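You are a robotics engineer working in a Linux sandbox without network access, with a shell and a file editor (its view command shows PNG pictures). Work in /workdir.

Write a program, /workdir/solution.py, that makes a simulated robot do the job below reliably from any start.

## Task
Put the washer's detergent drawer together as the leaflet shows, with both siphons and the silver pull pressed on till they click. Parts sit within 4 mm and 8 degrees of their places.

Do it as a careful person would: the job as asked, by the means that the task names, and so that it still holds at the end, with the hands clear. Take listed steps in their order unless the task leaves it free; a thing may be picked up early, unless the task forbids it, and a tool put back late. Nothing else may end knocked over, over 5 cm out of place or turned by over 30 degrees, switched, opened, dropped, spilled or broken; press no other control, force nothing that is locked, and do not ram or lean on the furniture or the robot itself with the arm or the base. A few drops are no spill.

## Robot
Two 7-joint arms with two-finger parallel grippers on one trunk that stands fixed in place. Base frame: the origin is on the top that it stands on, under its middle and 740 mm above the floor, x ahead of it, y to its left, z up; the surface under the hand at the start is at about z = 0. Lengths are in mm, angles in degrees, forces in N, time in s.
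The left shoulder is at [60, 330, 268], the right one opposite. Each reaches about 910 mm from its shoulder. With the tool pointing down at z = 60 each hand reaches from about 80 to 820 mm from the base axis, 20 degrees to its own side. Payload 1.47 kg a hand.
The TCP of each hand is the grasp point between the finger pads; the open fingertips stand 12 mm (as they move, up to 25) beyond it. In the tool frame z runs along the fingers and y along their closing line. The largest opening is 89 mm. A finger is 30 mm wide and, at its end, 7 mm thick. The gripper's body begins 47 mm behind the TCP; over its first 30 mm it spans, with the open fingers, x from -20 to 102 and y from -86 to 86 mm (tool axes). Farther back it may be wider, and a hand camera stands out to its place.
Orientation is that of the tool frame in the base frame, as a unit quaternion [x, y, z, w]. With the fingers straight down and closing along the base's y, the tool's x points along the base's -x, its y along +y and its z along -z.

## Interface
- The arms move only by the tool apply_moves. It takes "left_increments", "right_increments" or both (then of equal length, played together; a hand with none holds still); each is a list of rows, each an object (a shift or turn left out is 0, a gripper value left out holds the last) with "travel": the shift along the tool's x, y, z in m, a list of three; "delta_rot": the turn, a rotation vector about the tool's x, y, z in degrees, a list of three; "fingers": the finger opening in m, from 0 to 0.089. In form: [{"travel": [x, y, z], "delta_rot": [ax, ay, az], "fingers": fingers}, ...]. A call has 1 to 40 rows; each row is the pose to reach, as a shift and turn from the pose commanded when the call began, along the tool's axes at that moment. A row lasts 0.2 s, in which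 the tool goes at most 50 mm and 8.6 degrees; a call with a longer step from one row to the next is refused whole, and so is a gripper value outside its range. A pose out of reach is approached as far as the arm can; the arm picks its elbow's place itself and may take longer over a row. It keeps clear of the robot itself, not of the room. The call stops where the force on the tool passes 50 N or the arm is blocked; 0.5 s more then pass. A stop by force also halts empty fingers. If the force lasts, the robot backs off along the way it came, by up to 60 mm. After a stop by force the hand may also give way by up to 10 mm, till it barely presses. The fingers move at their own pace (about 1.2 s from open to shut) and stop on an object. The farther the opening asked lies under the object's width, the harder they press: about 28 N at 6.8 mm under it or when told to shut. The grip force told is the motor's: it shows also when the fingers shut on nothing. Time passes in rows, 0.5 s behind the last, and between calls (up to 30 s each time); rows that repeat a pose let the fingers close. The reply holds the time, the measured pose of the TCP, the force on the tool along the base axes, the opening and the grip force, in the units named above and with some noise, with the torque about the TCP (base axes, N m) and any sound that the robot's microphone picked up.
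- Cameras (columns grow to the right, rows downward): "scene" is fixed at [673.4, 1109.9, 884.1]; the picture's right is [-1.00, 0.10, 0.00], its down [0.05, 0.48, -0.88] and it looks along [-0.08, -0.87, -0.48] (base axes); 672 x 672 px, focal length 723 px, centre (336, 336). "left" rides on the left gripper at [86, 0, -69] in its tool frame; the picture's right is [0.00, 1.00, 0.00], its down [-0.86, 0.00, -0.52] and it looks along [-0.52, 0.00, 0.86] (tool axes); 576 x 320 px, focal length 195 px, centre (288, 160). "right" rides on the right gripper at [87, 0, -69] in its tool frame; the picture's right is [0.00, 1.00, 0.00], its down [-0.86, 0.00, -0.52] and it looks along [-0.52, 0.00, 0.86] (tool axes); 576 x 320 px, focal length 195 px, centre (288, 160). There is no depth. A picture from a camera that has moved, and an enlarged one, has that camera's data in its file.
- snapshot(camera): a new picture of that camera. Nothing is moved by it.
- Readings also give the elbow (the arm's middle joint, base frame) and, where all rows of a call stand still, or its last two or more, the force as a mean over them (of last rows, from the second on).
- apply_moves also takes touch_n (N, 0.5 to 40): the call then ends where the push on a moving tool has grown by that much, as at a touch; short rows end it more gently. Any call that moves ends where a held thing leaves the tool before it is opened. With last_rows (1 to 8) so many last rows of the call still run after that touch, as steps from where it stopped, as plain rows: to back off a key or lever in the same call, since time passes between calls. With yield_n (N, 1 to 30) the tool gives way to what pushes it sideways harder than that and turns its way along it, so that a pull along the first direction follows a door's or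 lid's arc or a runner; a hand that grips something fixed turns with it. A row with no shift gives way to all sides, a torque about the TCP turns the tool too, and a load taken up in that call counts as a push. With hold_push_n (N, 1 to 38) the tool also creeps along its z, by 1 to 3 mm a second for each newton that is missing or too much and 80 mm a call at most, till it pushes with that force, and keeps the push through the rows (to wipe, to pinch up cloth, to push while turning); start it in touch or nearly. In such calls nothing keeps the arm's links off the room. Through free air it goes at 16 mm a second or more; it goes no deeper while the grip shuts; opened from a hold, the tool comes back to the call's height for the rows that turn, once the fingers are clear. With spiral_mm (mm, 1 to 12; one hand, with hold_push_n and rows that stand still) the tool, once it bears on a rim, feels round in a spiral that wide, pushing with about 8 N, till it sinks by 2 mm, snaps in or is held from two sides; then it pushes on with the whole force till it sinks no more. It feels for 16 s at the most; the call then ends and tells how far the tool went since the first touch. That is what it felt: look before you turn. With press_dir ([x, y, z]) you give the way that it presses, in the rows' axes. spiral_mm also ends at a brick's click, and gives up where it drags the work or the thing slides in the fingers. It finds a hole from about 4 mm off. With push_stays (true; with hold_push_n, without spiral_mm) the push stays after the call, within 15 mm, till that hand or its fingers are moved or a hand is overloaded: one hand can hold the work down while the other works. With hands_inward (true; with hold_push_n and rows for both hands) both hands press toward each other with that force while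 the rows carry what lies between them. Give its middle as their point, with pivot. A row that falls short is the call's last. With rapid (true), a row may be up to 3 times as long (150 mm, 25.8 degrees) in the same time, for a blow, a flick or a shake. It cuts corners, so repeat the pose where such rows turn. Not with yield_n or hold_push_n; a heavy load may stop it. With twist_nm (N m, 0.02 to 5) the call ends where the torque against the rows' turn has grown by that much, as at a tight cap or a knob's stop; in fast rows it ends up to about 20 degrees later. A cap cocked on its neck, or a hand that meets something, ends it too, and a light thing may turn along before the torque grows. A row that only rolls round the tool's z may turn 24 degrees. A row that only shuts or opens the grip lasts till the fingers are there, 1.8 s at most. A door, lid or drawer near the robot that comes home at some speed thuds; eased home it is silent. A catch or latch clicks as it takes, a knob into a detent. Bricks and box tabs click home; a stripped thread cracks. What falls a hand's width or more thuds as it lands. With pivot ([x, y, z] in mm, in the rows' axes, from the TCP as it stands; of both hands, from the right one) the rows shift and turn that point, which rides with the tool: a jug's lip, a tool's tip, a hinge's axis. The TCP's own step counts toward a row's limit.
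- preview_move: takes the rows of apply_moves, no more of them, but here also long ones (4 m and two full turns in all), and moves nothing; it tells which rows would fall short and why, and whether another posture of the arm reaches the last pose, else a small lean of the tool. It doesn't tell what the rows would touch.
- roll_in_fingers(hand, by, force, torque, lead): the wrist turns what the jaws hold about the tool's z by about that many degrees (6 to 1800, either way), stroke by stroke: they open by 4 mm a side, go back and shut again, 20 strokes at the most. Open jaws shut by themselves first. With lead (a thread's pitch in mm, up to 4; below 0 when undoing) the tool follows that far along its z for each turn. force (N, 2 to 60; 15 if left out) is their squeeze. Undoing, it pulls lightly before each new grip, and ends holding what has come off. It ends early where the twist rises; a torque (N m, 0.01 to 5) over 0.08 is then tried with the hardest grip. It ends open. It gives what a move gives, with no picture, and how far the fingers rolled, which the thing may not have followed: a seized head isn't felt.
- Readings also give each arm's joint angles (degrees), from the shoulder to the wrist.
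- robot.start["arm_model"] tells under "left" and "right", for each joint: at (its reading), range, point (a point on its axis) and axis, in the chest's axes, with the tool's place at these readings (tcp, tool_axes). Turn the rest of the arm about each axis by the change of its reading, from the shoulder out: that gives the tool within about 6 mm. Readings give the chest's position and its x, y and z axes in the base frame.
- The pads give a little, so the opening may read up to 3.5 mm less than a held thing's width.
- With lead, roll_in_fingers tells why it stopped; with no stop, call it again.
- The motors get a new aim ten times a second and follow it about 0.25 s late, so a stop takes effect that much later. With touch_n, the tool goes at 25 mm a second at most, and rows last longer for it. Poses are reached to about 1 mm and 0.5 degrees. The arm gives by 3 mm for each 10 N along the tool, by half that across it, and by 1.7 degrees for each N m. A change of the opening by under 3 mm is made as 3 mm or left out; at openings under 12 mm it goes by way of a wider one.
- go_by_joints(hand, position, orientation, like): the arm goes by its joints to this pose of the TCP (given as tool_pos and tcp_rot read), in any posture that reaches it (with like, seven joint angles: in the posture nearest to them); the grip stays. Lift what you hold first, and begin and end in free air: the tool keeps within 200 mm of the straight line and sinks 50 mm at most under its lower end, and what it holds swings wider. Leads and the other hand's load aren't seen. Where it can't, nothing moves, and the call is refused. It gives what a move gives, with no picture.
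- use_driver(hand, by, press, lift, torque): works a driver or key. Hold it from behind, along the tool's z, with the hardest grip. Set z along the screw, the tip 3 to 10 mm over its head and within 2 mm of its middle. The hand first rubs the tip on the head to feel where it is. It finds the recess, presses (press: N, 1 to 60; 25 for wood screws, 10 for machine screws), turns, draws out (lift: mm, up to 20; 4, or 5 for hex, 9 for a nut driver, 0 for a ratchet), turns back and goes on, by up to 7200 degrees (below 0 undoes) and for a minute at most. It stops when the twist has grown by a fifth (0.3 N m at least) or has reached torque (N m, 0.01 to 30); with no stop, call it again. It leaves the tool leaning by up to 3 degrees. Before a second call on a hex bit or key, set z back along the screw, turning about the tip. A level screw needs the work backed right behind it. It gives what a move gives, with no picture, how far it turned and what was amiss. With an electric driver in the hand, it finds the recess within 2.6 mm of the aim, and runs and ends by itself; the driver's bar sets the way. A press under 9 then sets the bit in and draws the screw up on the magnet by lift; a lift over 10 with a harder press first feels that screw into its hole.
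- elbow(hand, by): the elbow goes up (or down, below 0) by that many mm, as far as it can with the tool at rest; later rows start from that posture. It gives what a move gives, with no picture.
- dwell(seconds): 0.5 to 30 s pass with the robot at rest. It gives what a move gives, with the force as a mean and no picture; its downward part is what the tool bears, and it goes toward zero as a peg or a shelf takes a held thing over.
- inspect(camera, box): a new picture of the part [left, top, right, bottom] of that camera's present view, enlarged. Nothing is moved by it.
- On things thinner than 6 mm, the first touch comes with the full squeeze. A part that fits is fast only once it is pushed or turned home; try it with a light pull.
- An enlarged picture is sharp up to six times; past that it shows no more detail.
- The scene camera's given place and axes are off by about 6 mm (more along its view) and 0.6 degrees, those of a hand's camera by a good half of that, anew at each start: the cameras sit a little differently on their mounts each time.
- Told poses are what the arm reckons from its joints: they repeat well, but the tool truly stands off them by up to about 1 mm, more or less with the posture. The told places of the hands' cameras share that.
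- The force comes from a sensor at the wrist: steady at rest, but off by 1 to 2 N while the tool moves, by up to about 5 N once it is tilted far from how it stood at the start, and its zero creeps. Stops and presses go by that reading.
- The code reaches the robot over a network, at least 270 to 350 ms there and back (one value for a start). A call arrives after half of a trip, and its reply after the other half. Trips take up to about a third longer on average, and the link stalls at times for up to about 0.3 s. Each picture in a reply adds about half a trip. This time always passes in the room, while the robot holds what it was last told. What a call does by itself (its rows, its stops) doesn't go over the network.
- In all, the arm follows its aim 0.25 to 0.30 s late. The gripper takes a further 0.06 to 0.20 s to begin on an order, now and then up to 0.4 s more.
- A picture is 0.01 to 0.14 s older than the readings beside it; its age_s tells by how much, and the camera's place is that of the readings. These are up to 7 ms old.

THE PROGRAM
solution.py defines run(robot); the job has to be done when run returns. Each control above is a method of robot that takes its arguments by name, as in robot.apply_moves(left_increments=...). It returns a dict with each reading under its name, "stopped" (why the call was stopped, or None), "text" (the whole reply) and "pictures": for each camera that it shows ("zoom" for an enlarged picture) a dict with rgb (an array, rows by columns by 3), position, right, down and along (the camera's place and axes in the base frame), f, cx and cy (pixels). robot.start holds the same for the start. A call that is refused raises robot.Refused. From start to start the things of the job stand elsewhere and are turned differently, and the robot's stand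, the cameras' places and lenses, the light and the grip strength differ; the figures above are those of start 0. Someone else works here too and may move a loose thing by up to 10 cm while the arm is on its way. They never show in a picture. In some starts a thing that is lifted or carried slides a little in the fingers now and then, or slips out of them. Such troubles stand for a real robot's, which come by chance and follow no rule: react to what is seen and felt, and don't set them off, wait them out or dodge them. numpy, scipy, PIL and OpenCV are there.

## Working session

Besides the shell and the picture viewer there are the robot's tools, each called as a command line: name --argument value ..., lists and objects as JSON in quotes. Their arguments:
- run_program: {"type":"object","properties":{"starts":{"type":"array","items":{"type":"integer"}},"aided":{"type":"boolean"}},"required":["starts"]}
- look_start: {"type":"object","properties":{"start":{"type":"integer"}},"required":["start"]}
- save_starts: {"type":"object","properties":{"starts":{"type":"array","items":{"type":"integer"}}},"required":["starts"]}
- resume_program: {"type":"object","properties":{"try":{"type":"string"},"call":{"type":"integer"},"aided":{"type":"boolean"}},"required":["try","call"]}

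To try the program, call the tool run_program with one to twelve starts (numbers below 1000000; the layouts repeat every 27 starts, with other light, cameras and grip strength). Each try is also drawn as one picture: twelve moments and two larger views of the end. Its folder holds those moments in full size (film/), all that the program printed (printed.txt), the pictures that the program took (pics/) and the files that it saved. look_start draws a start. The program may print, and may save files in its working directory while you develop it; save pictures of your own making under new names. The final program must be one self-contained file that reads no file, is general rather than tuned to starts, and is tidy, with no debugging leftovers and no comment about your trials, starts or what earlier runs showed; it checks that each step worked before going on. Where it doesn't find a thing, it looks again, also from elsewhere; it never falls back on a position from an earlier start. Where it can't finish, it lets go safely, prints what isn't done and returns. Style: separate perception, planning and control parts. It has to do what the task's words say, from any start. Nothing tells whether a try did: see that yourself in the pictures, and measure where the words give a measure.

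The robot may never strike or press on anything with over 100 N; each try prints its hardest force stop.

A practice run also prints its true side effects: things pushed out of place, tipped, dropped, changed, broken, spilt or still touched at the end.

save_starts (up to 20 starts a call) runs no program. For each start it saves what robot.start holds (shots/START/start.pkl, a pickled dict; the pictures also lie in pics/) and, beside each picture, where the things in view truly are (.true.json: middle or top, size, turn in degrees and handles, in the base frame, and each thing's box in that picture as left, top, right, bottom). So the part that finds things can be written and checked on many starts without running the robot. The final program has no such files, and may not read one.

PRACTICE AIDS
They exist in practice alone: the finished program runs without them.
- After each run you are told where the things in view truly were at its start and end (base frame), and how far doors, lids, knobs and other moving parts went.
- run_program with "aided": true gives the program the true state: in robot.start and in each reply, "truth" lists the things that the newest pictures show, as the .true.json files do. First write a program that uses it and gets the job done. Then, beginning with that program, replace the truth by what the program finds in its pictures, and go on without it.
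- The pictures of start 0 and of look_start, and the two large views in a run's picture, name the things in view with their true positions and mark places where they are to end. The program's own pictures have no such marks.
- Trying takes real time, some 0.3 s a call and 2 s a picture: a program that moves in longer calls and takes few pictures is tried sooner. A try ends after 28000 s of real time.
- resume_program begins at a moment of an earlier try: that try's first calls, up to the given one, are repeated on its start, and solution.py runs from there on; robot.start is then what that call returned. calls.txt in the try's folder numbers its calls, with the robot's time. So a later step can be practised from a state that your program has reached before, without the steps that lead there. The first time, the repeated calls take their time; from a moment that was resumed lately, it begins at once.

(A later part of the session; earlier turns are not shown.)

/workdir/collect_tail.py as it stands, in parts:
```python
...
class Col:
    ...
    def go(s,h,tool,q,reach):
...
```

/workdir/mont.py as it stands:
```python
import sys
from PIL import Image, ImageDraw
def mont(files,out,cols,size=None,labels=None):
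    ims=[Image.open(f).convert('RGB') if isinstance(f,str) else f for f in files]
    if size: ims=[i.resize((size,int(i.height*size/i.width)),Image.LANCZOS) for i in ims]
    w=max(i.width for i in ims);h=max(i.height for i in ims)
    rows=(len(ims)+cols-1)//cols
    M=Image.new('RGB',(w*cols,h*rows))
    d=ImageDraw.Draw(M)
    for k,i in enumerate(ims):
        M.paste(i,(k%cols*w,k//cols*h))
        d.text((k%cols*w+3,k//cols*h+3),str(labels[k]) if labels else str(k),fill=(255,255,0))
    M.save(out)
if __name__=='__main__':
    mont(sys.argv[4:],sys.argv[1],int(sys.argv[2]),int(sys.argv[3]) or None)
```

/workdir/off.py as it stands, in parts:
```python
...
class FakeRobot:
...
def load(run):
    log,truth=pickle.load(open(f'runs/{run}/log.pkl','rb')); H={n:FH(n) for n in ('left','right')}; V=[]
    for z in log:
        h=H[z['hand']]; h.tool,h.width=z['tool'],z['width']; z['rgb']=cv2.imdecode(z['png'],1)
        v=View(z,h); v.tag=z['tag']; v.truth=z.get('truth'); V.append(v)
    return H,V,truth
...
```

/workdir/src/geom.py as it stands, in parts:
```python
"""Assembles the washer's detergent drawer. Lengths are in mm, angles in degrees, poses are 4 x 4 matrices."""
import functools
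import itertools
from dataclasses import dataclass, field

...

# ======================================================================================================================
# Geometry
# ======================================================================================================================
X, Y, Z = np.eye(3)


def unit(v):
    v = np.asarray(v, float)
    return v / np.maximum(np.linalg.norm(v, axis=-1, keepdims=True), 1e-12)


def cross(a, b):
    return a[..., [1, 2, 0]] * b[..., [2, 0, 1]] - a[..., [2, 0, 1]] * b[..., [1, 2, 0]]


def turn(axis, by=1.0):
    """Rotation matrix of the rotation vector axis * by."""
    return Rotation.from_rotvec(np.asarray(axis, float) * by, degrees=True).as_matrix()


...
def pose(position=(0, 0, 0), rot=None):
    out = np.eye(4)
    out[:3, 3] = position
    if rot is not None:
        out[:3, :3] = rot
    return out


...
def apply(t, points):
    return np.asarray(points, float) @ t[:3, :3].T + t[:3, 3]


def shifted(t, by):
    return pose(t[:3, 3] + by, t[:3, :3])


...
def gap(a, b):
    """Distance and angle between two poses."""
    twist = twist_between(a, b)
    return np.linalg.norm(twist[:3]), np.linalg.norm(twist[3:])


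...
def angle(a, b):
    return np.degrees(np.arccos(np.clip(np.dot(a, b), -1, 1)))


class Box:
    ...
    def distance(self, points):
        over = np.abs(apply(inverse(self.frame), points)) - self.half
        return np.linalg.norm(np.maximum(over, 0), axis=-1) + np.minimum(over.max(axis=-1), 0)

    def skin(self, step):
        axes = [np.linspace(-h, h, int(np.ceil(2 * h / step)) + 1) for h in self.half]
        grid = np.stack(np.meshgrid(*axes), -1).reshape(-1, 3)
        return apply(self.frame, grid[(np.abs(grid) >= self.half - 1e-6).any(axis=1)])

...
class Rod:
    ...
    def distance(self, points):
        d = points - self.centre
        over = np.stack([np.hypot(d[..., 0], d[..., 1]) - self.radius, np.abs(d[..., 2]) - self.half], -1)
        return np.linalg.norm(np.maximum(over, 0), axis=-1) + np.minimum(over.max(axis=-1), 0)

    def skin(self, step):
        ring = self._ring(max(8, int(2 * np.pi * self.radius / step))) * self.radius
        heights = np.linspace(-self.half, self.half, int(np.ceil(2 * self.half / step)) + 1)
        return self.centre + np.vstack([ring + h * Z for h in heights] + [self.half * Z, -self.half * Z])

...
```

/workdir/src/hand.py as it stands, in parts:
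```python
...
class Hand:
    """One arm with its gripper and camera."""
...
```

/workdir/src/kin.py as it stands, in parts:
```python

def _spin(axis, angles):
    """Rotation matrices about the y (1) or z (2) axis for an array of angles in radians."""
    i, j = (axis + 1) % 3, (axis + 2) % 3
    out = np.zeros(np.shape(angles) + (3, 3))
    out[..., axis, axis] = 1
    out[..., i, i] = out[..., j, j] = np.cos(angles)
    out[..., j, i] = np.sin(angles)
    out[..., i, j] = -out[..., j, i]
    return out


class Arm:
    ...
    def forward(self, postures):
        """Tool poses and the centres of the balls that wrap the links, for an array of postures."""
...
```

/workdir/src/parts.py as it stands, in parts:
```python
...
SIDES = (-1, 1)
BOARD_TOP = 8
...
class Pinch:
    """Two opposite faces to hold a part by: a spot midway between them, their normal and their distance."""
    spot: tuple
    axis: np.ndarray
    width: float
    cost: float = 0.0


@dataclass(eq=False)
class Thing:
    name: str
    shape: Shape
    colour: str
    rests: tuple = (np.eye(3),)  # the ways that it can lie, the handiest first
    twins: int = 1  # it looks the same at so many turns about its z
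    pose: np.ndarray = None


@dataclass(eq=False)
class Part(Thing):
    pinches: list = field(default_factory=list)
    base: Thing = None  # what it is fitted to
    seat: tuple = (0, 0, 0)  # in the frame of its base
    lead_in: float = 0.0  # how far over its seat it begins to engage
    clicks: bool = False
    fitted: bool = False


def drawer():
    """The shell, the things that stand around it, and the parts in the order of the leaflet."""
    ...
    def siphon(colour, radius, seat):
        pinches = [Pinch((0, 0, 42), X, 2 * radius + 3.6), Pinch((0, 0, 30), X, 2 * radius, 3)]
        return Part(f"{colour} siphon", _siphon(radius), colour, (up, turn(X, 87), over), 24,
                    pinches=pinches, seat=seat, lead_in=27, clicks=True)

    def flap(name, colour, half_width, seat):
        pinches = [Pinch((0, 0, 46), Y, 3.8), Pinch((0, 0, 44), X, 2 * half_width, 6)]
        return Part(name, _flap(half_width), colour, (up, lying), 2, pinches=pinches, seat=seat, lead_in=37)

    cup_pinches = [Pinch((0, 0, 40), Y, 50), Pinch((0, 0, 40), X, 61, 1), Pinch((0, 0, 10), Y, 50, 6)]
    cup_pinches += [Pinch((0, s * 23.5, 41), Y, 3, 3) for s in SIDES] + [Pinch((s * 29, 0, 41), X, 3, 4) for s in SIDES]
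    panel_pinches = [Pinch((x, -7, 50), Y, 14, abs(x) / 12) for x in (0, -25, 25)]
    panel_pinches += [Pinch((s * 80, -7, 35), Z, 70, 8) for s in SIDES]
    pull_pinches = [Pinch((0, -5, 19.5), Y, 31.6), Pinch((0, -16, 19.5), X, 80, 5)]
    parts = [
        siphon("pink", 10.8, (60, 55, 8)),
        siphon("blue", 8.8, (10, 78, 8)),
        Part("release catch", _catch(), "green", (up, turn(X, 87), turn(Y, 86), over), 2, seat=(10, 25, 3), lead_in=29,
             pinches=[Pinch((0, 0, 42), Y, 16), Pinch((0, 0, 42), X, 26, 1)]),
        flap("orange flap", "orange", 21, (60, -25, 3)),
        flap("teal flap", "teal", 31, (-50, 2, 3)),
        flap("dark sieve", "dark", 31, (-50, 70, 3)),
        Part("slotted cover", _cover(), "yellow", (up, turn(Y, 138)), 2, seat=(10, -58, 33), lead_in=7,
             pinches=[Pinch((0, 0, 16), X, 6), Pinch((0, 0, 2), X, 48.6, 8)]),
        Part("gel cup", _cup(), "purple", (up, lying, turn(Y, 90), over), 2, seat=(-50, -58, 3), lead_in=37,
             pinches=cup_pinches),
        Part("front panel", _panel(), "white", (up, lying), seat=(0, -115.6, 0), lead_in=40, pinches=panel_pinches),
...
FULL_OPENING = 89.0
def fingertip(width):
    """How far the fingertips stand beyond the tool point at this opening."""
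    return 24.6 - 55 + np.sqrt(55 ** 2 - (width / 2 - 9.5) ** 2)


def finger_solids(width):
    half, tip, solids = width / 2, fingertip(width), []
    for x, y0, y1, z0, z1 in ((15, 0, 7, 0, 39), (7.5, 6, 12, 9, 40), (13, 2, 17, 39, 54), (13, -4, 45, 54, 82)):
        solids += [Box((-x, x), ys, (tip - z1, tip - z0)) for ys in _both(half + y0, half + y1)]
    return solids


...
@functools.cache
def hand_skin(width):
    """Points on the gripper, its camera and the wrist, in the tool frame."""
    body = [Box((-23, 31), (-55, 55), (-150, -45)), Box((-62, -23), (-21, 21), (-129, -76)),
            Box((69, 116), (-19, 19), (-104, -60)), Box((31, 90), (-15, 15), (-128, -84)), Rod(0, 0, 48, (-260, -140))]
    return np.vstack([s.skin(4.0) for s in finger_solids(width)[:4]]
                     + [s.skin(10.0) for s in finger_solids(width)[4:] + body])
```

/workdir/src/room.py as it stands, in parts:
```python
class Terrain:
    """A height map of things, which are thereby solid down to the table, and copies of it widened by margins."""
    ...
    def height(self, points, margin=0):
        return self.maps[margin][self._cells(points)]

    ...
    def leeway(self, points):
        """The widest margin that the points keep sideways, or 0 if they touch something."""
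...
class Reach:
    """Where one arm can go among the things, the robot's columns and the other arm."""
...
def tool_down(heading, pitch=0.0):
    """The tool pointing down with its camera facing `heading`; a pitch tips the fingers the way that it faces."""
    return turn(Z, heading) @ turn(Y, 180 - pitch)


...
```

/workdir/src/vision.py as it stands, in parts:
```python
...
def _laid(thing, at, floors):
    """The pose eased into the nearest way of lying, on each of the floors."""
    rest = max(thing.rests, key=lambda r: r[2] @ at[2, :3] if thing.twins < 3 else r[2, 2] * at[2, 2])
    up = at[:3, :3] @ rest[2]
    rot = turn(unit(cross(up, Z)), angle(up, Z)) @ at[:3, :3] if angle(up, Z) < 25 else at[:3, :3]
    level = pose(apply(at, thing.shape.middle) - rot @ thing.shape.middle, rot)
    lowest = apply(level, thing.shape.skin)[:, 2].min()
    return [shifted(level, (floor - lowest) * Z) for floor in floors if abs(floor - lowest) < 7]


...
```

```bash
cd /workdir; cat > src/grasp.py <<'EOF'


@dataclass
class Grip:
    """A way to hold a part: the tool's pose in the part's frame, and the part's width between the pads."""
    hold: np.ndarray
    width: float
    cost: float = 0.0


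@dataclass
class Goal:
    """A pose for a part, and the heights over it from which the part may be let go."""
    pose: np.ndarray
    drops: tuple = (0,)
    cost: float = 0.0


@dataclass
class Berth:
    """Where the tool stands to take a part or to let it go."""
    tool: np.ndarray
    opening: float
    cost: float
    goal: Goal = None
    drop: float = 0.0
    posture: np.ndarray = None


def grips(part):
    """The ways to take hold of a part from above as it lies."""
    rot, found = part.pose[:3, :3], []
    level = np.degrees(np.arctan2(-rot[2, 0], rot[2, 1]))
    spins = level + np.arange(0, 180, 15) if part.twins > 2 else [0]
    for pinch, spin, flip in itertools.product(part.pinches, spins, SIDES):
        closing = flip * turn(Z, spin) @ pinch.axis
        slope = abs(rot[2] @ closing)
        for roll in np.arange(-180, 180, 7.5) if slope < 0.42 else ():
            ahead = turn(closing, roll) @ (-Y if pinch.axis[2] else -Z)
            tilt = angle(rot @ ahead, -Z)
            axes = np.c_[cross(closing, ahead), closing, ahead]
            for depth, aside in itertools.product(pinch.depths, (0, -6, 6, -11, 11)) if tilt < 63 else ():
                hold = pose(pinch.spot + axes @ (aside, 0, depth - fingertip(pinch.width)), axes)
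                overlap = 0.6 * (max(pinch.depths) - depth) + (aside / 8) ** 2
                found.append(Grip(hold, pinch.width, pinch.cost + overlap + (tilt / 35) ** 2 + 6 * slope))
    return found


def _swept(width, opening):
    """Points on the hand as its fingers go from an opening to a width."""
    return np.vstack([hand_skin(opening), hand_skin(round(width), True)])


def roomiest(terrain, tool, width, fouls=lambda opening: False):
    """The opening that leaves the fingers most room at a tool pose, or None if they would touch something."""
    best = None
    for play in (8, 5, 3):
        opening = round(np.clip(width + 2 * play, 14, FULL_OPENING))
        room = min(play, terrain.leeway(apply(tool, _swept(width, opening))))
        if room >= 1 and (best is None or 6 / room < best.cost) and not fouls(opening):
            best = Berth(tool, opening, 6 / room)
        if room >= play and best:
            break
    return best


def reachable(reach, berth):
    """The berth with the arm's posture, if the arm gets there straight down from above."""
    posture, cost = reach.posture(berth.tool)
    if posture is None or reach.posture(shifted(berth.tool, 80 * Z), posture)[1] > 2.5:
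        return None
    return replace(berth, posture=posture, cost=berth.cost + cost)


def plan_taking(reach, part, grip):
    def fouls(opening):
        points = apply(grip.hold, hand_skin(opening))
        return part.shape.distance(points[np.linalg.norm(points - part.shape.middle, axis=1) < part.shape.radius + 3]).min(initial=9) < 1.5

    closed = apply(grip.hold, hand_skin(round(min(grip.width + 3, FULL_OPENING)), True))
    berth = roomiest(reach.terrain, part.pose @ grip.hold, grip.width, fouls)
    return berth and part.shape.distance(closed).min() > 0.3 and reachable(reach, berth)


def plan_leaving(reach, grip, goals):
    """The best berth from which a part that is held in this grip comes to one of the goals."""
    lowest = (grip.hold[2, :3] @ hand_skin(round(grip.width)).T).min() + grip.hold[2, 3]
    berths, found = [], []
    for goal in goals:
        options = []
        for drop in (d for d in goal.drops if goal.pose[2, 3] + d + lowest > 1):
            berth = roomiest(reach.terrain, shifted(goal.pose, drop * Z) @ grip.hold, grip.width)
            if berth:
                options.append(replace(berth, goal=goal, drop=drop, cost=berth.cost + goal.cost + drop / 6))
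                if berth.cost <= 2:
                    break
        berths += sorted(options, key=lambda b: b.cost)[:1]
        if len(berths) > 40:
            break
    for berth in sorted(berths, key=lambda b: b.cost):
        if len(found) < 8 and (berth := reachable(reach, berth)):
            found.append(berth)
    return min(found, key=lambda b: b.cost, default=None)


def plan_transfer(reach, part, goals, steepness):
    """The best grip, with berths to take the part and to leave it at a goal, and their cost.

    A tool that leans by `steepness` at the goal is held as bad as one unit of cost.
    """
    def least(grip):
        return grip.cost + (angle(grip.hold[:3, 2], -Z) / steepness) ** 2

    best, tried = (None, None, None, np.inf), collections.Counter()
    for grip in sorted((g for g in grips(part) if angle(g.hold[:3, 2], -Z) < 70), key=least):
        kind = grip.hold[:3, :3].round(2).tobytes(), grip.width
        if least(grip) + 2 > best[3] or (best[0] and tried.total() > 40):
            break
        if tried[kind] < 3 and (taking := plan_taking(reach, part, grip)):
            tried[kind] += 1
            if leaving := plan_leaving(reach, grip, goals):
                best = min(best, (grip, taking, leaving, least(grip) + taking.cost + leaving.cost), key=lambda p: p[3])
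    return best


def seats(part):
    """The goals at which a part is fitted."""
    drops = tuple(range(0, max(int(part.lead_in) - 9, 1), 4))
    return [Goal(part.base.pose @ pose(part.seat, turn(Z, 360 * k / part.twins)), drops) for k in range(part.twins)]


def free_spots(terrain, part, boards):
    """Goals at which a part stands upright on a board, those with most room around them first."""
    goals, footprint = [], part.shape.skin[part.shape.skin[:, 2] < 1][::3]
    for board, x, y in itertools.product(boards, range(-75, 76, 25), range(-100, 101, 25)):
        middle = apply(board.pose, (x, y, 0)) * (1, 1, 0) + BOARD_TOP * Z
        ring = middle + 45 * unit([v for v in itertools.product((-1, 0, 1), (-1, 0, 1), (0,))])
        crowding = np.maximum(terrain.height(ring, 26) - BOARD_TOP, 0).mean() / 10
        for yaw in range(0, 360, 30):
            at = pose(middle, turn(Z, yaw))
            if (terrain.height(apply(at, footprint), 0).min() > BOARD_TOP - 1
                    and terrain.height(apply(at, part.shape.skin[::3]), 8).max() < BOARD_TOP + 1):
                goals.append(Goal(at, cost=crowding + np.hypot(x, y) / 100 + np.linalg.norm(middle - part.pose[:3, 3]) / 300))
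    return sorted(goals, key=lambda goal: goal.cost)


def plan_poke(reach, tip, headings, path=(np.zeros(3),)):
    """The best berth for shut fingers that point down at a spot and go on by each of the path's shifts."""
    berths = []
    for heading in headings:
        tool = pose(tip + fingertip(0) * Z, tool_down(heading))
        room = min(reach.terrain.leeway(apply(shifted(tool, by), hand_skin(0))) for by in path)
        berths.append(room and reachable(reach, Berth(tool, 0, 6 / room)))
    return min(filter(None, berths), key=lambda b: b.cost, default=None)
EOF
python - <<'EOF'
p='/workdir/src/parts.py'; s=open(p).read()
s=s.replace('''    width: float
    cost: float = 0.0
''','''    width: float
    cost: float = 0.0
    depths: tuple = (2, 4, 6)  # how far the fingertips may go past the spot
''')
s=s.replace('''def hand_skin(width):
    """Points on the gripper, its camera and the wrist, in the tool frame."""
''','''def hand_skin(width, tips_only=False):
    """Points on the gripper, its camera and the wrist, in the tool frame."""
    tips = [s.skin(4.0) for s in finger_solids(width)[:4]]
''')
s=s.replace('''    return np.vstack([s.skin(4.0) for s in finger_solids(width)[:4]]
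                     + [s.skin(10.0) for s in finger_solids(width)[4:] + body])''','''    return np.vstack(tips if tips_only else tips + [s.skin(10.0) for s in finger_solids(width)[4:] + body])''')
s=s.replace("pinches = [Pinch((0, 0, 42), X, 2 * radius + 3.6), Pinch((0, 0, 30), X, 2 * radius, 3)]","pinches = [Pinch((0, 0, 42), X, 2 * radius + 3.6, 0, (3, 5, 7))]")
s=s.replace("pinches = [Pinch((0, 0, 46), Y, 3.8), Pinch((0, 0, 44), X, 2 * half_width, 6)]","pinches = [Pinch((0, 0, 46), Y, 3.8), Pinch((0, 0, 44), X, 2 * half_width, 6, (0, 3, 6))]")
s=s.replace("pull_pinches = [Pinch((0, -5, 19.5), Y, 31.6), Pinch((0, -16, 19.5), X, 80, 5)]","pull_pinches = [Pinch((0, -5, 19.5), Y, 31.6, 0, (6, 9, 12)), Pinch((0, -17, 19.5), X, 80, 5, (1, 2.5, 4))]")
open(p,'w').write(s)
p='/workdir/src/geom.py'; s=open(p).read()
s=s.replace("import functools\n","import collections\nimport functools\n").replace("import dataclass, field","import dataclass, field, replace")
open(p,'w').write(s)
p='/workdir/src/kin.py'; s=open(p).read()
s=s.replace('''

def _spin(''','''

# ======================================================================================================================
# Planning
# ======================================================================================================================
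def _spin(''',1)
open(p,'w').write(s)
EOF
cat > t10.py <<'EOF'
exec(open('off.py').read())
for s in map(int,sys.argv[1:]):
    P=pickle.load(open(f'poses13_{s}.pkl','rb')); shell,around,parts=drawer()
    T=load(f'013_start{s}')[2] if s==17 else None
    for t in [shell]+around+parts: t.pose=P[t.name]
    if s==17:
        around[0].pose=pose((*T['detergent drawer leaflet']['centre'][:2],0),turn(Z,T['detergent drawer leaflet']['yaw']))
    R=FakeRobot(s); H={n:Hand(R,n) for n in ('left','right')}; empty=Terrain([])
    oth=lambda h:H['left' if h.name=='right' else 'right']
    for h,side in ((H['left'],1),(H['right'],-1)):
        h.joints=h.home=Reach(h,oth(h),empty).posture(pose((330,side*450,360),tool_down(180)))[0]; h.tool=h.arm.forward(h.home)[0]
    for p in parts:
        ter=Terrain([t for t in [shell]+around+parts if t is not p])
        for h in H.values():
          for kind in ('seat','spot'):
            if kind=='spot' and p.pose[2,2]>0.9: continue
            t0=time.time(); goals=seats(p) if kind=='seat' else free_spots(ter,p,around[1:])
            g,a,b,c=plan_transfer(Reach(h,oth(h),ter),p,goals,30 if p.twins>2 or kind=='spot' else 15)
            print(s,f'{p.name:14s}{h.name:6s}{kind} {time.time()-t0:4.1f}s',g and f'cost {c:.1f} grip {g.cost:.1f} w{g.width:.0f} pick tilt {angle(a.tool[:3,2],-Z):.0f} camup {a.tool[2,0]>0} open {a.opening} c{a.cost:.1f} | place tilt {angle(b.tool[:3,2],-Z):.0f} open {b.opening} drop {b.drop} c{b.cost:.1f}')
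        p.pose=seats(p)[0].pose
EOF
export OMP_NUM_THREADS=1 OPENBLAS_NUM_THREADS=1; (python t10.py 2 > o1.txt 2>&1 &  python t10.py 20 > o2.txt 2>&1; wait); cat o1.txt o2.txt
```

```text
2 pink siphon   left  seat  1.0s cost 10.8 grip 1.1 w25 pick tilt 26 camup False open 41 c1.8 | place tilt 60 open 41 drop 8 c3.9
2 pink siphon   left  spot  0.7s cost 10.1 grip 1.1 w25 pick tilt 26 camup False open 41 c1.8 | place tilt 60 open 41 drop 0 c3.2
2 pink siphon   right seat  0.2s None
2 pink siphon   right spot  0.3s None
2 blue siphon   left  seat  0.6s cost 11.8 grip 3.0 w21 pick tilt 26 camup False open 37 c1.4 | place tilt 60 open 37 drop 8 c3.5
2 blue siphon   left  spot  0.5s cost 9.5 grip 2.8 w21 pick tilt 34 camup False open 37 c1.4 | place tilt 53 open 37 drop 0 c2.3
2 blue siphon   right seat  0.2s None
2 blue siphon   right spot  0.2s None
2 release catch left  seat  0.1s None
2 release catch left  spot  0.1s None
2 release catch right seat  0.1s None
2 release catch right spot  0.1s None
2 orange flap   left  seat  0.2s cost 2.9 grip 0.0 w4 pick tilt 0 camup False open 20 c1.5 | place tilt 0 open 20 drop 0 c1.4
2 orange flap   right seat  0.6s cost 16.9 grip 2.9 w4 pick tilt 45 camup True open 20 c2.3 | place tilt 45 open 20 drop 0 c2.7
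2 teal flap     left  seat  0.4s cost 10.5 grip 0.8 w4 pick tilt 30 camup True open 20 c3.7 | place tilt 30 open 20 drop 0 c2.0
2 teal flap     right seat  0.1s cost 3.1 grip 0.0 w4 pick tilt 0 camup False open 20 c1.5 | place tilt 0 open 20 drop 0 c1.6
2 dark sieve    left  seat  0.8s None
2 dark sieve    right seat  0.2s cost 3.0 grip 0.0 w4 pick tilt 0 camup False open 20 c1.5 | place tilt 0 open 20 drop 0 c1.5
2 slotted cover left  seat  0.2s cost 5.8 grip 1.5 w6 pick tilt 13 camup True open 22 c2.0 | place tilt 7 open 22 drop 0 c2.1
2 slotted cover right seat  0.3s cost 8.5 grip 3.2 w6 pick tilt 29 camup True open 22 c2.1 | place tilt 15 open 22 drop 0 c2.1
2 gel cup       left  seat  0.3s cost 3.4 grip 0.0 w50 pick tilt 0 camup True open 66 c1.4 | place tilt 0 open 66 drop 0 c1.9
2 gel cup       right seat  0.2s cost 3.7 grip 0.1 w50 pick tilt 7 camup True open 66 c1.7 | place tilt 7 open 66 drop 0 c1.7
2 front panel   left  seat  1.4s cost 11.7 grip 2.5 w14 pick tilt 23 camup True open 30 c4.5 | place tilt 23 open 30 drop 4 c2.4
2 front panel   right seat  0.2s cost 7.0 grip 0.4 w14 pick tilt 22 camup True open 30 c1.7 | place tilt 22 open 30 drop 4 c2.6
2 silver pull   left  seat  0.2s None
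2 silver pull   left  spot  0.2s None
2 silver pull   right seat  0.2s None
2 silver pull   right spot  0.2s None
20 pink siphon   left  seat  0.2s None
20 pink siphon   left  spot  0.3s None
20 pink siphon   right seat  0.8s cost 9.6 grip 2.0 w25 pick tilt 42 camup True open 41 c2.7 | place tilt 45 open 41 drop 4 c2.7
20 pink siphon   right spot  0.8s cost 10.2 grip 2.0 w25 pick tilt 42 camup True open 41 c2.7 | place tilt 45 open 41 drop 0 c3.3
20 blue siphon   left  seat  0.1s None
20 blue siphon   left  spot  0.2s None
20 blue siphon   right seat  0.1s None
20 blue siphon   right spot  0.2s None
20 release catch left  seat  1.2s None
20 release catch right seat  0.2s cost 3.0 grip 0.0 w16 pick tilt 0 camup False open 32 c1.5 | place tilt 0 open 32 drop 0 c1.4
20 orange flap   left  seat  0.8s None
20 orange flap   right seat  0.1s cost 3.0 grip 0.0 w4 pick tilt 0 camup True open 20 c1.5 | place tilt 0 open 20 drop 0 c1.4
20 teal flap     left  seat  0.2s cost 7.5 grip 1.1 w4 pick tilt 22 camup True open 20 c2.2 | place tilt 23 open 20 drop 0 c1.9
20 teal flap     right seat  0.1s cost 3.1 grip 0.2 w4 pick tilt 8 camup False open 20 c1.3 | place tilt 8 open 20 drop 0 c1.4
20 dark sieve    left  seat  0.2s cost 5.1 grip 0.2 w4 pick tilt 15 camup True open 20 c2.0 | place tilt 15 open 20 drop 0 c1.8
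20 dark sieve    right seat  0.3s cost 6.7 grip 0.0 w4 pick tilt 0 camup False open 20 c5.2 | place tilt 0 open 20 drop 0 c1.4
20 slotted cover left  seat  0.5s None
20 slotted cover right seat  0.1s cost 6.3 grip 1.6 w6 pick tilt 22 camup True open 22 c1.8 | place tilt 15 open 22 drop 0 c1.9
20 gel cup       left  seat  2.8s cost 17.3 grip 2.2 w50 pick tilt 45 camup True open 66 c2.5 | place tilt 45 open 66 drop 0 c3.6
20 gel cup       right seat  0.2s cost 3.1 grip 0.0 w50 pick tilt 0 camup False open 66 c1.7 | place tilt 0 open 66 drop 0 c1.5
20 front panel   left  seat  1.3s None
20 front panel   right seat  0.2s cost 3.8 grip 0.1 w14 pick tilt 8 camup False open 30 c1.9 | place tilt 8 open 30 drop 0 c1.6
20 silver pull   left  seat  1.0s None
20 silver pull   right seat  0.7s cost 13.8 grip 1.2 w32 pick tilt 26 camup False open 48 c5.7 | place tilt 30 open 48 drop 0 c2.9
```

```bash
cd /workdir; cat > t11.py <<'EOF'
exec(open('off.py').read())
s=int(sys.argv[1]); name=sys.argv[2]; hn=sys.argv[3]
P=pickle.load(open(f'poses13_{s}.pkl','rb')); shell,around,parts=drawer()
for t in [shell]+around+parts: t.pose=P[t.name]
R=FakeRobot(s); H={n:Hand(R,n) for n in ('left','right')}; empty=Terrain([])
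oth=lambda h:H['left' if h.name=='right' else 'right']
for h,side in ((H['left'],1),(H['right'],-1)):
    h.joints=h.home=Reach(h,oth(h),empty).posture(pose((330,side*450,360),tool_down(180)))[0]; h.tool=h.arm.forward(h.home)[0]
for p in parts:
    if name in p.name: break
    p.pose=seats(p)[0].pose
ter=Terrain([t for t in [shell]+around+parts if t is not p]); h=H[hn]; reach=Reach(h,oth(h),ter)
print(p.pose, apply(p.pose,p.shape.skin).min(0))
goals=free_spots(ter,p,around[1:]); print(len(goals))
tab=collections.defaultdict(lambda:np.zeros(5,int))
for g in grips(p):
    tool=p.pose@g.hold; k=(g.width,round(angle(g.hold[:3,2],-Z)),round(angle(tool[:3,2],-Z)),bool(tool[2,0]>0))
    a=roomiest(ter,tool,g.width); b=reach.posture(tool)[0] is not None; c=plan_taking(reach,p,g)
    tab[k]+=np.array([1,bool(a),b,bool(c),bool(c) and k[1]<80 and bool(plan_leaving(reach,g,goals))])
for k in sorted(tab):
    if k[1]<100: print(k,tab[k])
EOF
export OMP_NUM_THREADS=1 OPENBLAS_NUM_THREADS=1; python t11.py 2 catch left; python t11.py 2 pull right; python t11.py 20 blue right
```

```text
[[ -0.23  -0.05   0.97 675.66]
 [  0.97  -0.     0.23 350.11]
 [ -0.01   1.     0.05   6.36]
 [  0.     0.     0.     1.  ]] [672.89 339.77   0.15]
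680
(26, 30, 57, False) [15  0  0  0  0]
(26, 30, 57, True) [15  3  0  0  0]
(26, 38, 50, False) [15  0  0  0  0]
(26, 38, 50, True) [15  2  0  0  0]
(26, 45, 42, False) [15  0  0  0  0]
(26, 45, 42, True) [15  2  0  0  0]
(26, 53, 35, False) [15  3  0  0  0]
(26, 53, 35, True) [15  3  0  0  0]
(26, 60, 27, False) [15  3  0  0  0]
(26, 60, 27, True) [15  3  0  0  0]
(26, 68, 20, False) [15  5  0  0  0]
(26, 68, 20, True) [15  5  0  0  0]
(26, 75, 12, False) [15  7 15  6  6]
(26, 75, 12, True) [15  7  9  6  0]
(26, 82, 5, False) [15 12 15 12  0]
(26, 82, 5, True) [15 12 15 12  0]
(26, 90, 3, False) [15 13 15 13  0]
(26, 90, 3, True) [15 13 15 13  0]
(26, 98, 11, False) [15  9 15  9  0]
(26, 98, 11, True) [15  9 15  9  0]
[[  -0.08    0.01    1.    664.96]
 [  -1.     -0.     -0.08 -265.05]
 [   0.     -1.      0.01   11.18]
 [   0.      0.      0.      1.  ]] [ 660.74 -315.74    0.33]
464
(80, 30, 59, False) [15  0  0  0  0]
(80, 30, 59, True) [15 15  0  0  0]
(80, 38, 52, False) [15  0  0  0  0]
(80, 38, 52, True) [15 15  0  0  0]
(80, 45, 44, False) [15  6  0  0  0]
(80, 45, 44, True) [15 15  0  0  0]
(80, 53, 37, False) [15 15  0  0  0]
(80, 53, 37, True) [15 15  0  0  0]
(80, 60, 29, False) [15 15  0  0  0]
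(80, 60, 29, True) [15 15  0  0  0]
(80, 68, 22, False) [15 15  6  0  0]
(80, 68, 22, True) [15 15  0  0  0]
(80, 75, 14, False) [15 15 15 15  1]
(80, 75, 14, True) [15 15 15 15  0]
(80, 82, 7, False) [15 15 15 15  0]
(80, 82, 7, True) [15 15 15 15  0]
(80, 90, 1, False) [15 15 15 15  0]
(80, 90, 1, True) [15 15 15 15  0]
(80, 98, 8, False) [15 15 15 15  0]
(80, 98, 8, True) [15 15 15 15  0]
[[  -0.97   -0.12   -0.2   801.15]
 [  -0.19   -0.09    0.98 -212.92]
 [  -0.14    0.99    0.07   16.04]
 [   0.      0.      0.      1.  ]] [ 781.39 -214.7     7.26]
888
(21.200000000000003, 30, 56, False) [15  0  0  0  0]
(21.200000000000003, 30, 56, True) [15  0  0  0  0]
(21.200000000000003, 30, 57, False) [30  0  0  0  0]
(21.200000000000003, 30, 57, True) [30  0  0  0  0]
(21.200000000000003, 38, 49, False) [15  0  0  0  0]
(21.200000000000003, 38, 49, True) [15  0  0  0  0]
(21.200000000000003, 38, 50, False) [30  0  0  0  0]
(21.200000000000003, 38, 50, True) [30  0  0  0  0]
(21.200000000000003, 45, 41, False) [15  0  0  0  0]
(21.200000000000003, 45, 41, True) [15  0  0  0  0]
(21.200000000000003, 45, 43, False) [30  0  0  0  0]
(21.200000000000003, 45, 43, True) [30  0  0  0  0]
(21.200000000000003, 52, 34, False) [15  0  0  0  0]
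(21.200000000000003, 52, 34, True) [15  0  0  0  0]
(21.200000000000003, 52, 36, False) [15  0  0  0  0]
(21.200000000000003, 52, 36, True) [15  0  0  0  0]
(21.200000000000003, 53, 36, False) [15  0  9  0  0]
(21.200000000000003, 53, 36, True) [15  0  9  0  0]
(21.200000000000003, 60, 26, False) [15  0  0  0  0]
(21.200000000000003, 60, 26, True) [15  0  0  0  0]
(21.200000000000003, 60, 30, False) [30  0 15  0  0]
(21.200000000000003, 60, 30, True) [30  0 15  0  0]
(21.200000000000003, 68, 19, False) [15  0  0  0  0]
(21.200000000000003, 68, 19, True) [15  0  0  0  0]
(21.200000000000003, 68, 24, False) [30  0 15  0  0]
(21.200000000000003, 68, 24, True) [30  0 15  0  0]
(21.200000000000003, 75, 11, False) [15  0  0  0  0]
(21.200000000000003, 75, 11, True) [15  0  0  0  0]
(21.200000000000003, 75, 19, False) [30  1 15  1  0]
(21.200000000000003, 75, 19, True) [30  1 15  1  0]
(21.200000000000003, 82, 15, False) [15  0  0  0  0]
(21.200000000000003, 82, 15, True) [15  0  0  0  0]
(21.200000000000003, 83, 4, False) [15  0  0  0  0]
(21.200000000000003, 83, 4, True) [15  0  0  0  0]
(21.200000000000003, 83, 15, False) [15  2 15  2  0]
(21.200000000000003, 83, 15, True) [15  2 15  2  0]
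(21.200000000000003, 90, 4, False) [15  0  0  0  0]
(21.200000000000003, 90, 4, True) [15  0  0  0  0]
(21.200000000000003, 90, 15, False) [30  2 15  2  0]
(21.200000000000003, 90, 15, True) [30  2 15  2  0]
(21.200000000000003, 98, 11, False) [15  0  0  0  0]
(21.200000000000003, 98, 11, True) [15  0  0  0  0]
(21.200000000000003, 98, 19, False) [30  0 15  0  0]
(21.200000000000003, 98, 19, True) [30  0 15  0  0]
```

```bash
cd /workdir; cat > src/grasp.py <<'EOF'


@dataclass
class Grip:
    """A way to hold a part: the tool's pose in the part's frame, and the part's width between the pads."""
    hold: np.ndarray
    width: float
    cost: float = 0.0


@dataclass
class Goal:
    """A pose for a part, and the heights over it from which the part may be let go."""
    pose: np.ndarray
    cost: float = 0.0
    drops: tuple = (0,)
    is_seat: bool = False


@dataclass
class Berth:
    """Where the tool stands to take a part, to let it go or to push it."""
    tool: np.ndarray
    opening: float
    cost: float
    goal: Goal = None
    drop: float = 0.0
    posture: np.ndarray = None


@dataclass
class Transfer:
    grip: Grip
    taking: Berth
    leaving: Berth
    cost: float


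def cheapest(options):
    return min(filter(None, options), key=lambda option: option.cost, default=None)


def grips(part):
    """The ways to take hold of a part from above as it lies."""
    rot, found = part.pose[:3, :3], []
    level = np.degrees(np.arctan2(-rot[2, 0], rot[2, 1]))
    spins = level + np.arange(0, 180, 15) if part.twins > 2 else [0]
    for pinch, spin, flip in itertools.product(part.pinches, spins, SIDES):
        closing = flip * turn(Z, spin) @ pinch.axis
        slope = abs(rot[2] @ closing)
        for roll in np.arange(-180, 180, 7.5) if slope < 0.42 else ():
            ahead = turn(closing, roll) @ (-Y if pinch.axis[2] else -Z)
            tilt = angle(rot @ ahead, -Z)
            axes = np.c_[cross(closing, ahead), closing, ahead]
            for depth, aside in itertools.product(pinch.depths, (0, -6, 6, -11, 11)) if tilt < 63 else ():
                hold = pose(pinch.spot + axes @ (aside, 0, depth - fingertip(pinch.width)), axes)
                overlap = 0.6 * (max(pinch.depths) - depth) + (aside / 8) ** 2
                found.append(Grip(hold, pinch.width, pinch.cost + overlap + (tilt / 35) ** 2 + 6 * slope))
    return found


def roomiest(terrain, tool, width, fouls=lambda opening: False):
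    """The berth with the opening that leaves the fingers most room, or None if they would touch something."""
    options = []
    for play in (8, 5, 3):
        opening = round(np.clip(width + 2 * play, 14, FULL_OPENING))
        room = min(play, terrain.leeway(apply(tool, np.vstack([hand_skin(opening), hand_skin(round(width), True)]))))
        if room and not fouls(opening):
            options.append(Berth(tool, opening, 6 / room))
            if room == play:
                break
    return cheapest(options)


def reachable(reach, berth):
    """The berth with the arm's posture, if the arm gets there straight down from above."""
    posture, cost = reach.posture(berth.tool)
    if posture is None or reach.posture(shifted(berth.tool, 80 * Z), posture)[1] > 2.5:
        return None
    return replace(berth, posture=posture, cost=berth.cost + cost)


def plan_taking(reach, part, grip):
    def nearest(points):
        points = apply(grip.hold, points)
        return part.shape.distance(points[np.linalg.norm(points - part.shape.middle, axis=1) < part.shape.radius + 9]).min()

    berth = roomiest(reach.terrain, part.pose @ grip.hold, grip.width, lambda opening: nearest(hand_skin(opening)) < 1.5)
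    return berth and nearest(hand_skin(round(grip.width + 3), True)) > 0.8 and reachable(reach, berth)


def plan_leaving(reach, grip, goals):
    """The best berth from which a part that is held in this grip comes to one of the goals."""
    lowest = apply(goals[0].pose @ grip.hold, hand_skin(round(grip.width)))[:, 2].min() if goals else 0
    berths = []
    for goal in goals[:300]:
        options = []
        for drop in (d for d in goal.drops if d + lowest > goal.pose[2, 3] * 0 + 1):
            if berth := roomiest(reach.terrain, shifted(goal.pose, drop * Z) @ grip.hold, grip.width):
                options.append(replace(berth, goal=goal, drop=drop, cost=berth.cost + goal.cost + drop / 6))
                if berth.cost <= 2:
                    break
        berths += [cheapest(options)] if options else []
        if len(berths) > 40:
            break
    within_reach = filter(None, (reachable(reach, berth) for berth in sorted(berths, key=lambda b: b.cost)))
    return cheapest(itertools.islice(within_reach, 8))


def plan_transfer(reach, part, goals, steepness):
    """The best way to take a part to one of the goals; a tool that leans there by `steepness` costs one unit."""
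    def lean(grip):
        return angle(goals[0].pose[:3, :3] @ grip.hold[:3, 2], -Z)

    def least(grip):
        return grip.cost + (lean(grip) / steepness) ** 2

    best, tried = None, collections.Counter()
    for grip in sorted((g for g in grips(part) if lean(g) < 70), key=least) if goals else ():
        kind = grip.hold[:3, :3].round(2).tobytes(), grip.width
        if best and (least(grip) + 2 > best.cost or tried.total() > 30):
            break
        if tried[kind] < 3 and (taking := plan_taking(reach, part, grip)):
            tried[kind] += 1
            if leaving := plan_leaving(reach, grip, goals):
                best = cheapest([best, Transfer(grip, taking, leaving, least(grip) + taking.cost + leaving.cost)])
    return best


def seats(part):
    """The goals at which a part is fitted."""
    drops = tuple(range(0, max(int(part.lead_in) - 9, 1), 4))
    return [Goal(part.base.pose @ pose(part.seat, turn(Z, 360 * k / part.twins)), 0, drops, True) for k in range(part.twins)]


def free_spots(terrain, part, rest, boards):
    """Goals at which a part lies on a board in a given way, those with most room around them first."""
    goals, shape = [], part.shape
    ring = 50 * unit([v for v in itertools.product((-1, 0, 1), (-1, 0, 1), (0,))])
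    for yaw in range(0, 360, 30):
        rot = turn(Z, yaw) @ rest
        body = (shape.skin[::3] - shape.middle) @ rot.T
        lift = -((shape.skin - shape.middle) @ rot[2]).min()
        for board, x, y in itertools.product(boards, range(-75, 76, 25), range(-100, 101, 25)):
            middle = np.r_[apply(board.pose, (x, y, 0))[:2], BOARD_TOP + lift]
            if terrain.height(middle + 1.2 * body).min() > BOARD_TOP - 1 > terrain.height(middle + body, 12).max() - 2:
                crowding = np.abs(terrain.height(middle + ring, 26) - BOARD_TOP).mean() / 10
                way = np.linalg.norm(middle - part.pose[:3, 3])
                goals.append(Goal(pose(middle - rot @ shape.middle, rot), crowding + np.hypot(x, y) / 100 + way / 300))
    return sorted(goals, key=lambda goal: goal.cost)


def plan_uprighting(reach, part, boards):
    """A transfer to the part's seat, or to stand it on a board where that would take too steep a tool."""
    direct = plan_transfer(reach, part, seats(part), 30 if part.twins > 2 else 15)
    if direct and direct.cost < REGRIP + 5:
        return direct
    return cheapest([direct, plan_transfer(reach, part, [replace(goal, cost=goal.cost + REGRIP) for goal in
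                                                         free_spots(reach.terrain, part, np.eye(3), boards)], 30)])


def plan_step(reach, part, boards):
    """The next transfer of a part; one that lies awkwardly is first laid where it can be taken up well."""
    best = plan_uprighting(reach, part, boards)
    if best and best.cost < 2 * REGRIP + 8:
        return best
    tried = []
    for goal in free_spots(reach.terrain, part, part.eased(part.pose), boards):
        if len(tried) < 12 and all(distance > 60 or by > 40 for distance, by in (gap(goal.pose, t) for t in tried)):
            tried.append(goal.pose)
            now = plan_transfer(reach, part, [goal], 30)
            if then := now and plan_uprighting(reach, replace(part, pose=goal.pose), boards):
                best = cheapest([best, replace(now, cost=now.cost + then.cost + REGRIP)])
    return best


def plan_poke(reach, tip, headings, path=(np.zeros(3),)):
    """The best berth for shut fingers that point down at a spot and go on by each of the path's shifts."""
    berths = []
    for heading in headings:
        tool = pose(tip + fingertip(0) * Z, tool_down(heading))
        room = min(reach.terrain.leeway(apply(shifted(tool, by), hand_skin(0))) for by in path)
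        berths.append(room and reachable(reach, Berth(tool, 0, 6 / room)))
    return cheapest(berths)
EOF
python - <<'EOF'
p='/workdir/src/grasp.py'; s=open(p).read()
s=s.replace("d + lowest > goal.pose[2, 3] * 0 + 1","d + lowest > 1")
s=s.replace('''

@dataclass
class Grip:''','''

REGRIP = 8.0  # what setting a part down on the way costs, against steep tools, tight berths and strained postures


@dataclass
class Grip:''',1)
open(p,'w').write(s)
p='/workdir/src/parts.py'; s=open(p).read()
s=s.replace('''    pose: np.ndarray = None

''','''    pose: np.ndarray = None

    @property
    def middle(self):
        return apply(self.pose, self.shape.middle)

    def eased(self, at):
        """The rotation of a pose, eased into the nearest way that the thing can lie."""
        spins = np.linspace(0, 360, self.twins if self.twins < 3 else 120, endpoint=False)
        ups = [at[:3, :3] @ turn(Z, spin) @ rest[2] for rest in self.rests for spin in spins]
        up = max(ups, key=lambda v: v[2])
        return turn(unit(cross(up, Z)), angle(up, Z)) @ at[:3, :3]

''',1)
s=s.replace("Pinch((0, -17, 19.5), X, 80, 5, (1, 2.5, 4))]","Pinch((0, -17.5, 19.5), X, 80, 4, (1, 2.5, 4)),\n                    Pinch((0, -6, 11), Z, 22, 1)]")
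s=s.replace("pinches=[Pinch((0, 0, 42), Y, 16), Pinch((0, 0, 42), X, 26, 1)]),","pinches=catch_pinches),")
s=s.replace("    cup_pinches = [Pinch((0, 0, 40), Y, 50)","""    catch_pinches = [Pinch((x, 0, 42), Y, 16, abs(x) / 4) for x in (0, -8, 8)]
    catch_pinches += [Pinch((0, y, 42), X, 26, 1 + abs(y) / 2) for y in (0, -4, 4)]
    cup_pinches = [Pinch((0, 0, 40), Y, 50)""",1)
open(p,'w').write(s)
p='/workdir/src/vision.py'; s=open(p).read()
a=s.index("    rest = max(thing.rests, key"); b=s.index("    level = pose(apply(at, thing.shape.middle)")
s=s[:a]+"    rot = thing.eased(at)\n"+s[b:]
open(p,'w').write(s)
EOF
cat > t10.py <<'EOF'
exec(open('off.py').read())
for s in map(int,sys.argv[1:]):
    P=pickle.load(open(f'poses13_{s}.pkl','rb')); shell,around,parts=drawer()
    T=load(f'013_start{s}')[2] if s==17 else None
    for t in [shell]+around+parts: t.pose=P[t.name]
    if s==17:
        around[0].pose=pose((*T['detergent drawer leaflet']['centre'][:2],0),turn(Z,T['detergent drawer leaflet']['yaw']))
    R=FakeRobot(s); H={n:Hand(R,n) for n in ('left','right')}; empty=Terrain([])
    oth=lambda h:H['left' if h.name=='right' else 'right']
    for h,side in ((H['left'],1),(H['right'],-1)):
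        h.joints=h.home=Reach(h,oth(h),empty).posture(pose((330,side*450,360),tool_down(180)))[0]; h.tool=h.arm.forward(h.home)[0]
    for p in parts:
        ter=Terrain([t for t in [shell]+around+parts if t is not p])
        for it in range(4):
            t0=time.time(); h=min(H.values(),key=lambda h:np.linalg.norm(h.arm.shoulder-p.middle))
            tr=plan_step(Reach(h,oth(h),ter),p,around[1:])
            if not tr: print(s,p.name,'none',f'{time.time()-t0:4.1f}s'); break
            g,a,b=tr.grip,tr.taking,tr.leaving
            print(s,f'{p.name:14s}{h.name:6s}{"seat" if b.goal.is_seat else b.goal.pose[2,2].round(1)} {time.time()-t0:4.1f}s',f'cost {tr.cost:.1f} grip {g.cost:.1f} w{g.width:.0f} pick tilt {angle(a.tool[:3,2],-Z):.0f} camup {a.tool[2,0]>0} open {a.opening} c{a.cost:.1f} | place tilt {angle(b.tool[:3,2],-Z):.0f} open {b.opening} drop {b.drop} c{b.cost:.1f}')
            p.pose=b.goal.pose
            if b.goal.is_seat: break
        p.pose=seats(p)[0].pose
EOF
export OMP_NUM_THREADS=1 OPENBLAS_NUM_THREADS=1; (python t10.py 2 17 > o1.txt 2>&1 &  python t10.py 20 0 > o2.txt 2>&1; wait); cat o1.txt o2.txt | grep -v flap
```

```text
2 pink siphon   left  seat  1.0s cost 10.8 grip 1.1 w25 pick tilt 26 camup False open 41 c1.8 | place tilt 60 open 41 drop 8 c3.9
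2 blue siphon   left  seat  0.6s cost 11.8 grip 3.0 w21 pick tilt 26 camup False open 37 c1.4 | place tilt 60 open 37 drop 8 c3.5
2 release catch left  0.1 14.1s cost 29.8 grip 1.6 w26 pick tilt 5 camup False open 42 c1.5 | place tilt 5 open 42 drop 0 c2.4
2 release catch left  seat  1.1s cost 16.2 grip 5.5 w26 pick tilt 57 camup True open 42 c2.3 | place tilt 30 open 42 drop 16 c4.3
2 dark sieve    right seat  0.2s cost 3.0 grip 0.0 w4 pick tilt 0 camup False open 20 c1.5 | place tilt 0 open 20 drop 0 c1.5
2 slotted cover left  seat  0.3s cost 5.8 grip 1.5 w6 pick tilt 13 camup True open 22 c2.0 | place tilt 7 open 22 drop 0 c2.1
2 gel cup       left  seat  0.3s cost 3.4 grip 0.0 w50 pick tilt 0 camup True open 66 c1.4 | place tilt 0 open 66 drop 0 c1.9
2 front panel   right seat  0.2s cost 7.0 grip 0.4 w14 pick tilt 22 camup True open 30 c1.7 | place tilt 22 open 30 drop 4 c2.6
2 silver pull   right 0.0 13.8s cost 32.1 grip 1.1 w22 pick tilt 1 camup False open 38 c1.6 | place tilt 0 open 38 drop 0 c1.9
2 silver pull   right 1.0  0.9s cost 19.6 grip 5.1 w80 pick tilt 37 camup False open 89 c1.5 | place tilt 53 open 89 drop 0 c9.9
2 silver pull   right seat  0.2s cost 8.6 grip 0.4 w32 pick tilt 23 camup True open 48 c2.0 | place tilt 22 open 48 drop 0 c4.0
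17 pink siphon   left  seat  1.2s cost 9.3 grip 3.3 w25 pick tilt 58 camup True open 35 c2.8 | place tilt 22 open 41 drop 8 c2.7
17 blue siphon none  4.2s
17 release catch left  seat  0.1s cost 2.8 grip 0.0 w16 pick tilt 0 camup False open 32 c1.4 | place tilt 0 open 32 drop 0 c1.4
17 dark sieve    right seat  0.1s cost 2.9 grip 0.0 w4 pick tilt 0 camup False open 20 c1.4 | place tilt 0 open 20 drop 0 c1.4
17 slotted cover left  seat  0.1s cost 3.1 grip 0.1 w6 pick tilt 1 camup True open 22 c1.4 | place tilt 0 open 22 drop 0 c1.6
17 gel cup       left  seat  0.2s cost 3.1 grip 0.0 w50 pick tilt 1 camup False open 66 c1.5 | place tilt 0 open 66 drop 0 c1.5
17 front panel   right 1.0  1.6s cost 11.1 grip 0.0 w14 pick tilt 0 camup True open 30 c1.4 | place tilt 0 open 30 drop 0 c9.6
17 front panel   right 1.0  1.7s cost 10.7 grip 0.0 w14 pick tilt 0 camup False open 30 c1.3 | place tilt 0 open 30 drop 0 c9.4
17 front panel   right 1.0  1.7s cost 10.7 grip 0.0 w14 pick tilt 0 camup False open 30 c1.3 | place tilt 0 open 30 drop 0 c9.4
17 front panel   right 1.0  1.6s cost 10.7 grip 0.0 w14 pick tilt 0 camup False open 30 c1.3 | place tilt 0 open 30 drop 0 c9.4
17 silver pull none  2.1s
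20 pink siphon   right seat  0.8s cost 9.6 grip 2.0 w25 pick tilt 42 camup True open 41 c2.7 | place tilt 45 open 41 drop 4 c2.7
20 blue siphon   right 0.1  9.7s cost 29.8 grip 6.0 w21 pick tilt 15 camup True open 37 c2.0 | place tilt 17 open 37 drop 0 c2.8
20 blue siphon   right seat  0.9s cost 10.8 grip 3.2 w21 pick tilt 42 camup True open 37 c2.6 | place tilt 45 open 37 drop 4 c2.7
20 release catch right seat  0.2s cost 3.0 grip 0.0 w16 pick tilt 0 camup False open 32 c1.5 | place tilt 0 open 32 drop 0 c1.4
20 dark sieve    right seat  0.3s cost 6.7 grip 0.0 w4 pick tilt 0 camup False open 20 c5.2 | place tilt 0 open 20 drop 0 c1.4
20 slotted cover right seat  0.1s cost 6.3 grip 1.6 w6 pick tilt 22 camup True open 22 c1.8 | place tilt 15 open 22 drop 0 c1.9
20 gel cup       right seat  0.2s cost 3.1 grip 0.0 w50 pick tilt 0 camup False open 66 c1.7 | place tilt 0 open 66 drop 0 c1.5
20 front panel   right seat  0.2s cost 3.8 grip 0.1 w14 pick tilt 8 camup False open 30 c1.9 | place tilt 8 open 30 drop 0 c1.6
20 silver pull   right seat  3.0s cost 13.9 grip 1.2 w32 pick tilt 26 camup False open 48 c5.7 | place tilt 30 open 48 drop 0 c2.9
0 pink siphon   left  seat  1.0s cost 10.7 grip 0.3 w25 pick tilt 19 camup False open 41 c1.6 | place tilt 68 open 41 drop 0 c3.7
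0 blue siphon   left  0.1 10.9s cost 31.4 grip 1.9 w21 pick tilt 4 camup False open 27 c6.7 | place tilt 5 open 37 drop 0 c3.1
0 blue siphon   left  seat  1.0s cost 11.6 grip 4.4 w21 pick tilt 42 camup False open 37 c1.8 | place tilt 45 open 37 drop 4 c3.2
0 release catch left  seat  0.2s cost 3.1 grip 0.0 w16 pick tilt 0 camup False open 32 c1.5 | place tilt 0 open 32 drop 0 c1.6
0 dark sieve    right seat  0.2s cost 5.1 grip 0.8 w4 pick tilt 15 camup True open 20 c1.6 | place tilt 15 open 20 drop 0 c1.7
0 slotted cover left  seat  0.2s cost 5.4 grip 1.1 w6 pick tilt 10 camup False open 22 c1.4 | place tilt 15 open 22 drop 0 c1.9
0 gel cup       left  seat  0.2s cost 2.8 grip 0.0 w50 pick tilt 0 camup False open 66 c1.3 | place tilt 0 open 66 drop 0 c1.5
0 front panel   right seat  0.1s cost 3.2 grip 0.0 w14 pick tilt 0 camup False open 30 c1.7 | place tilt 0 open 30 drop 0 c1.4
0 silver pull   right seat  0.2s cost 4.6 grip 0.4 w32 pick tilt 7 camup False open 48 c1.6 | place tilt 0 open 48 drop 0 c2.7
```

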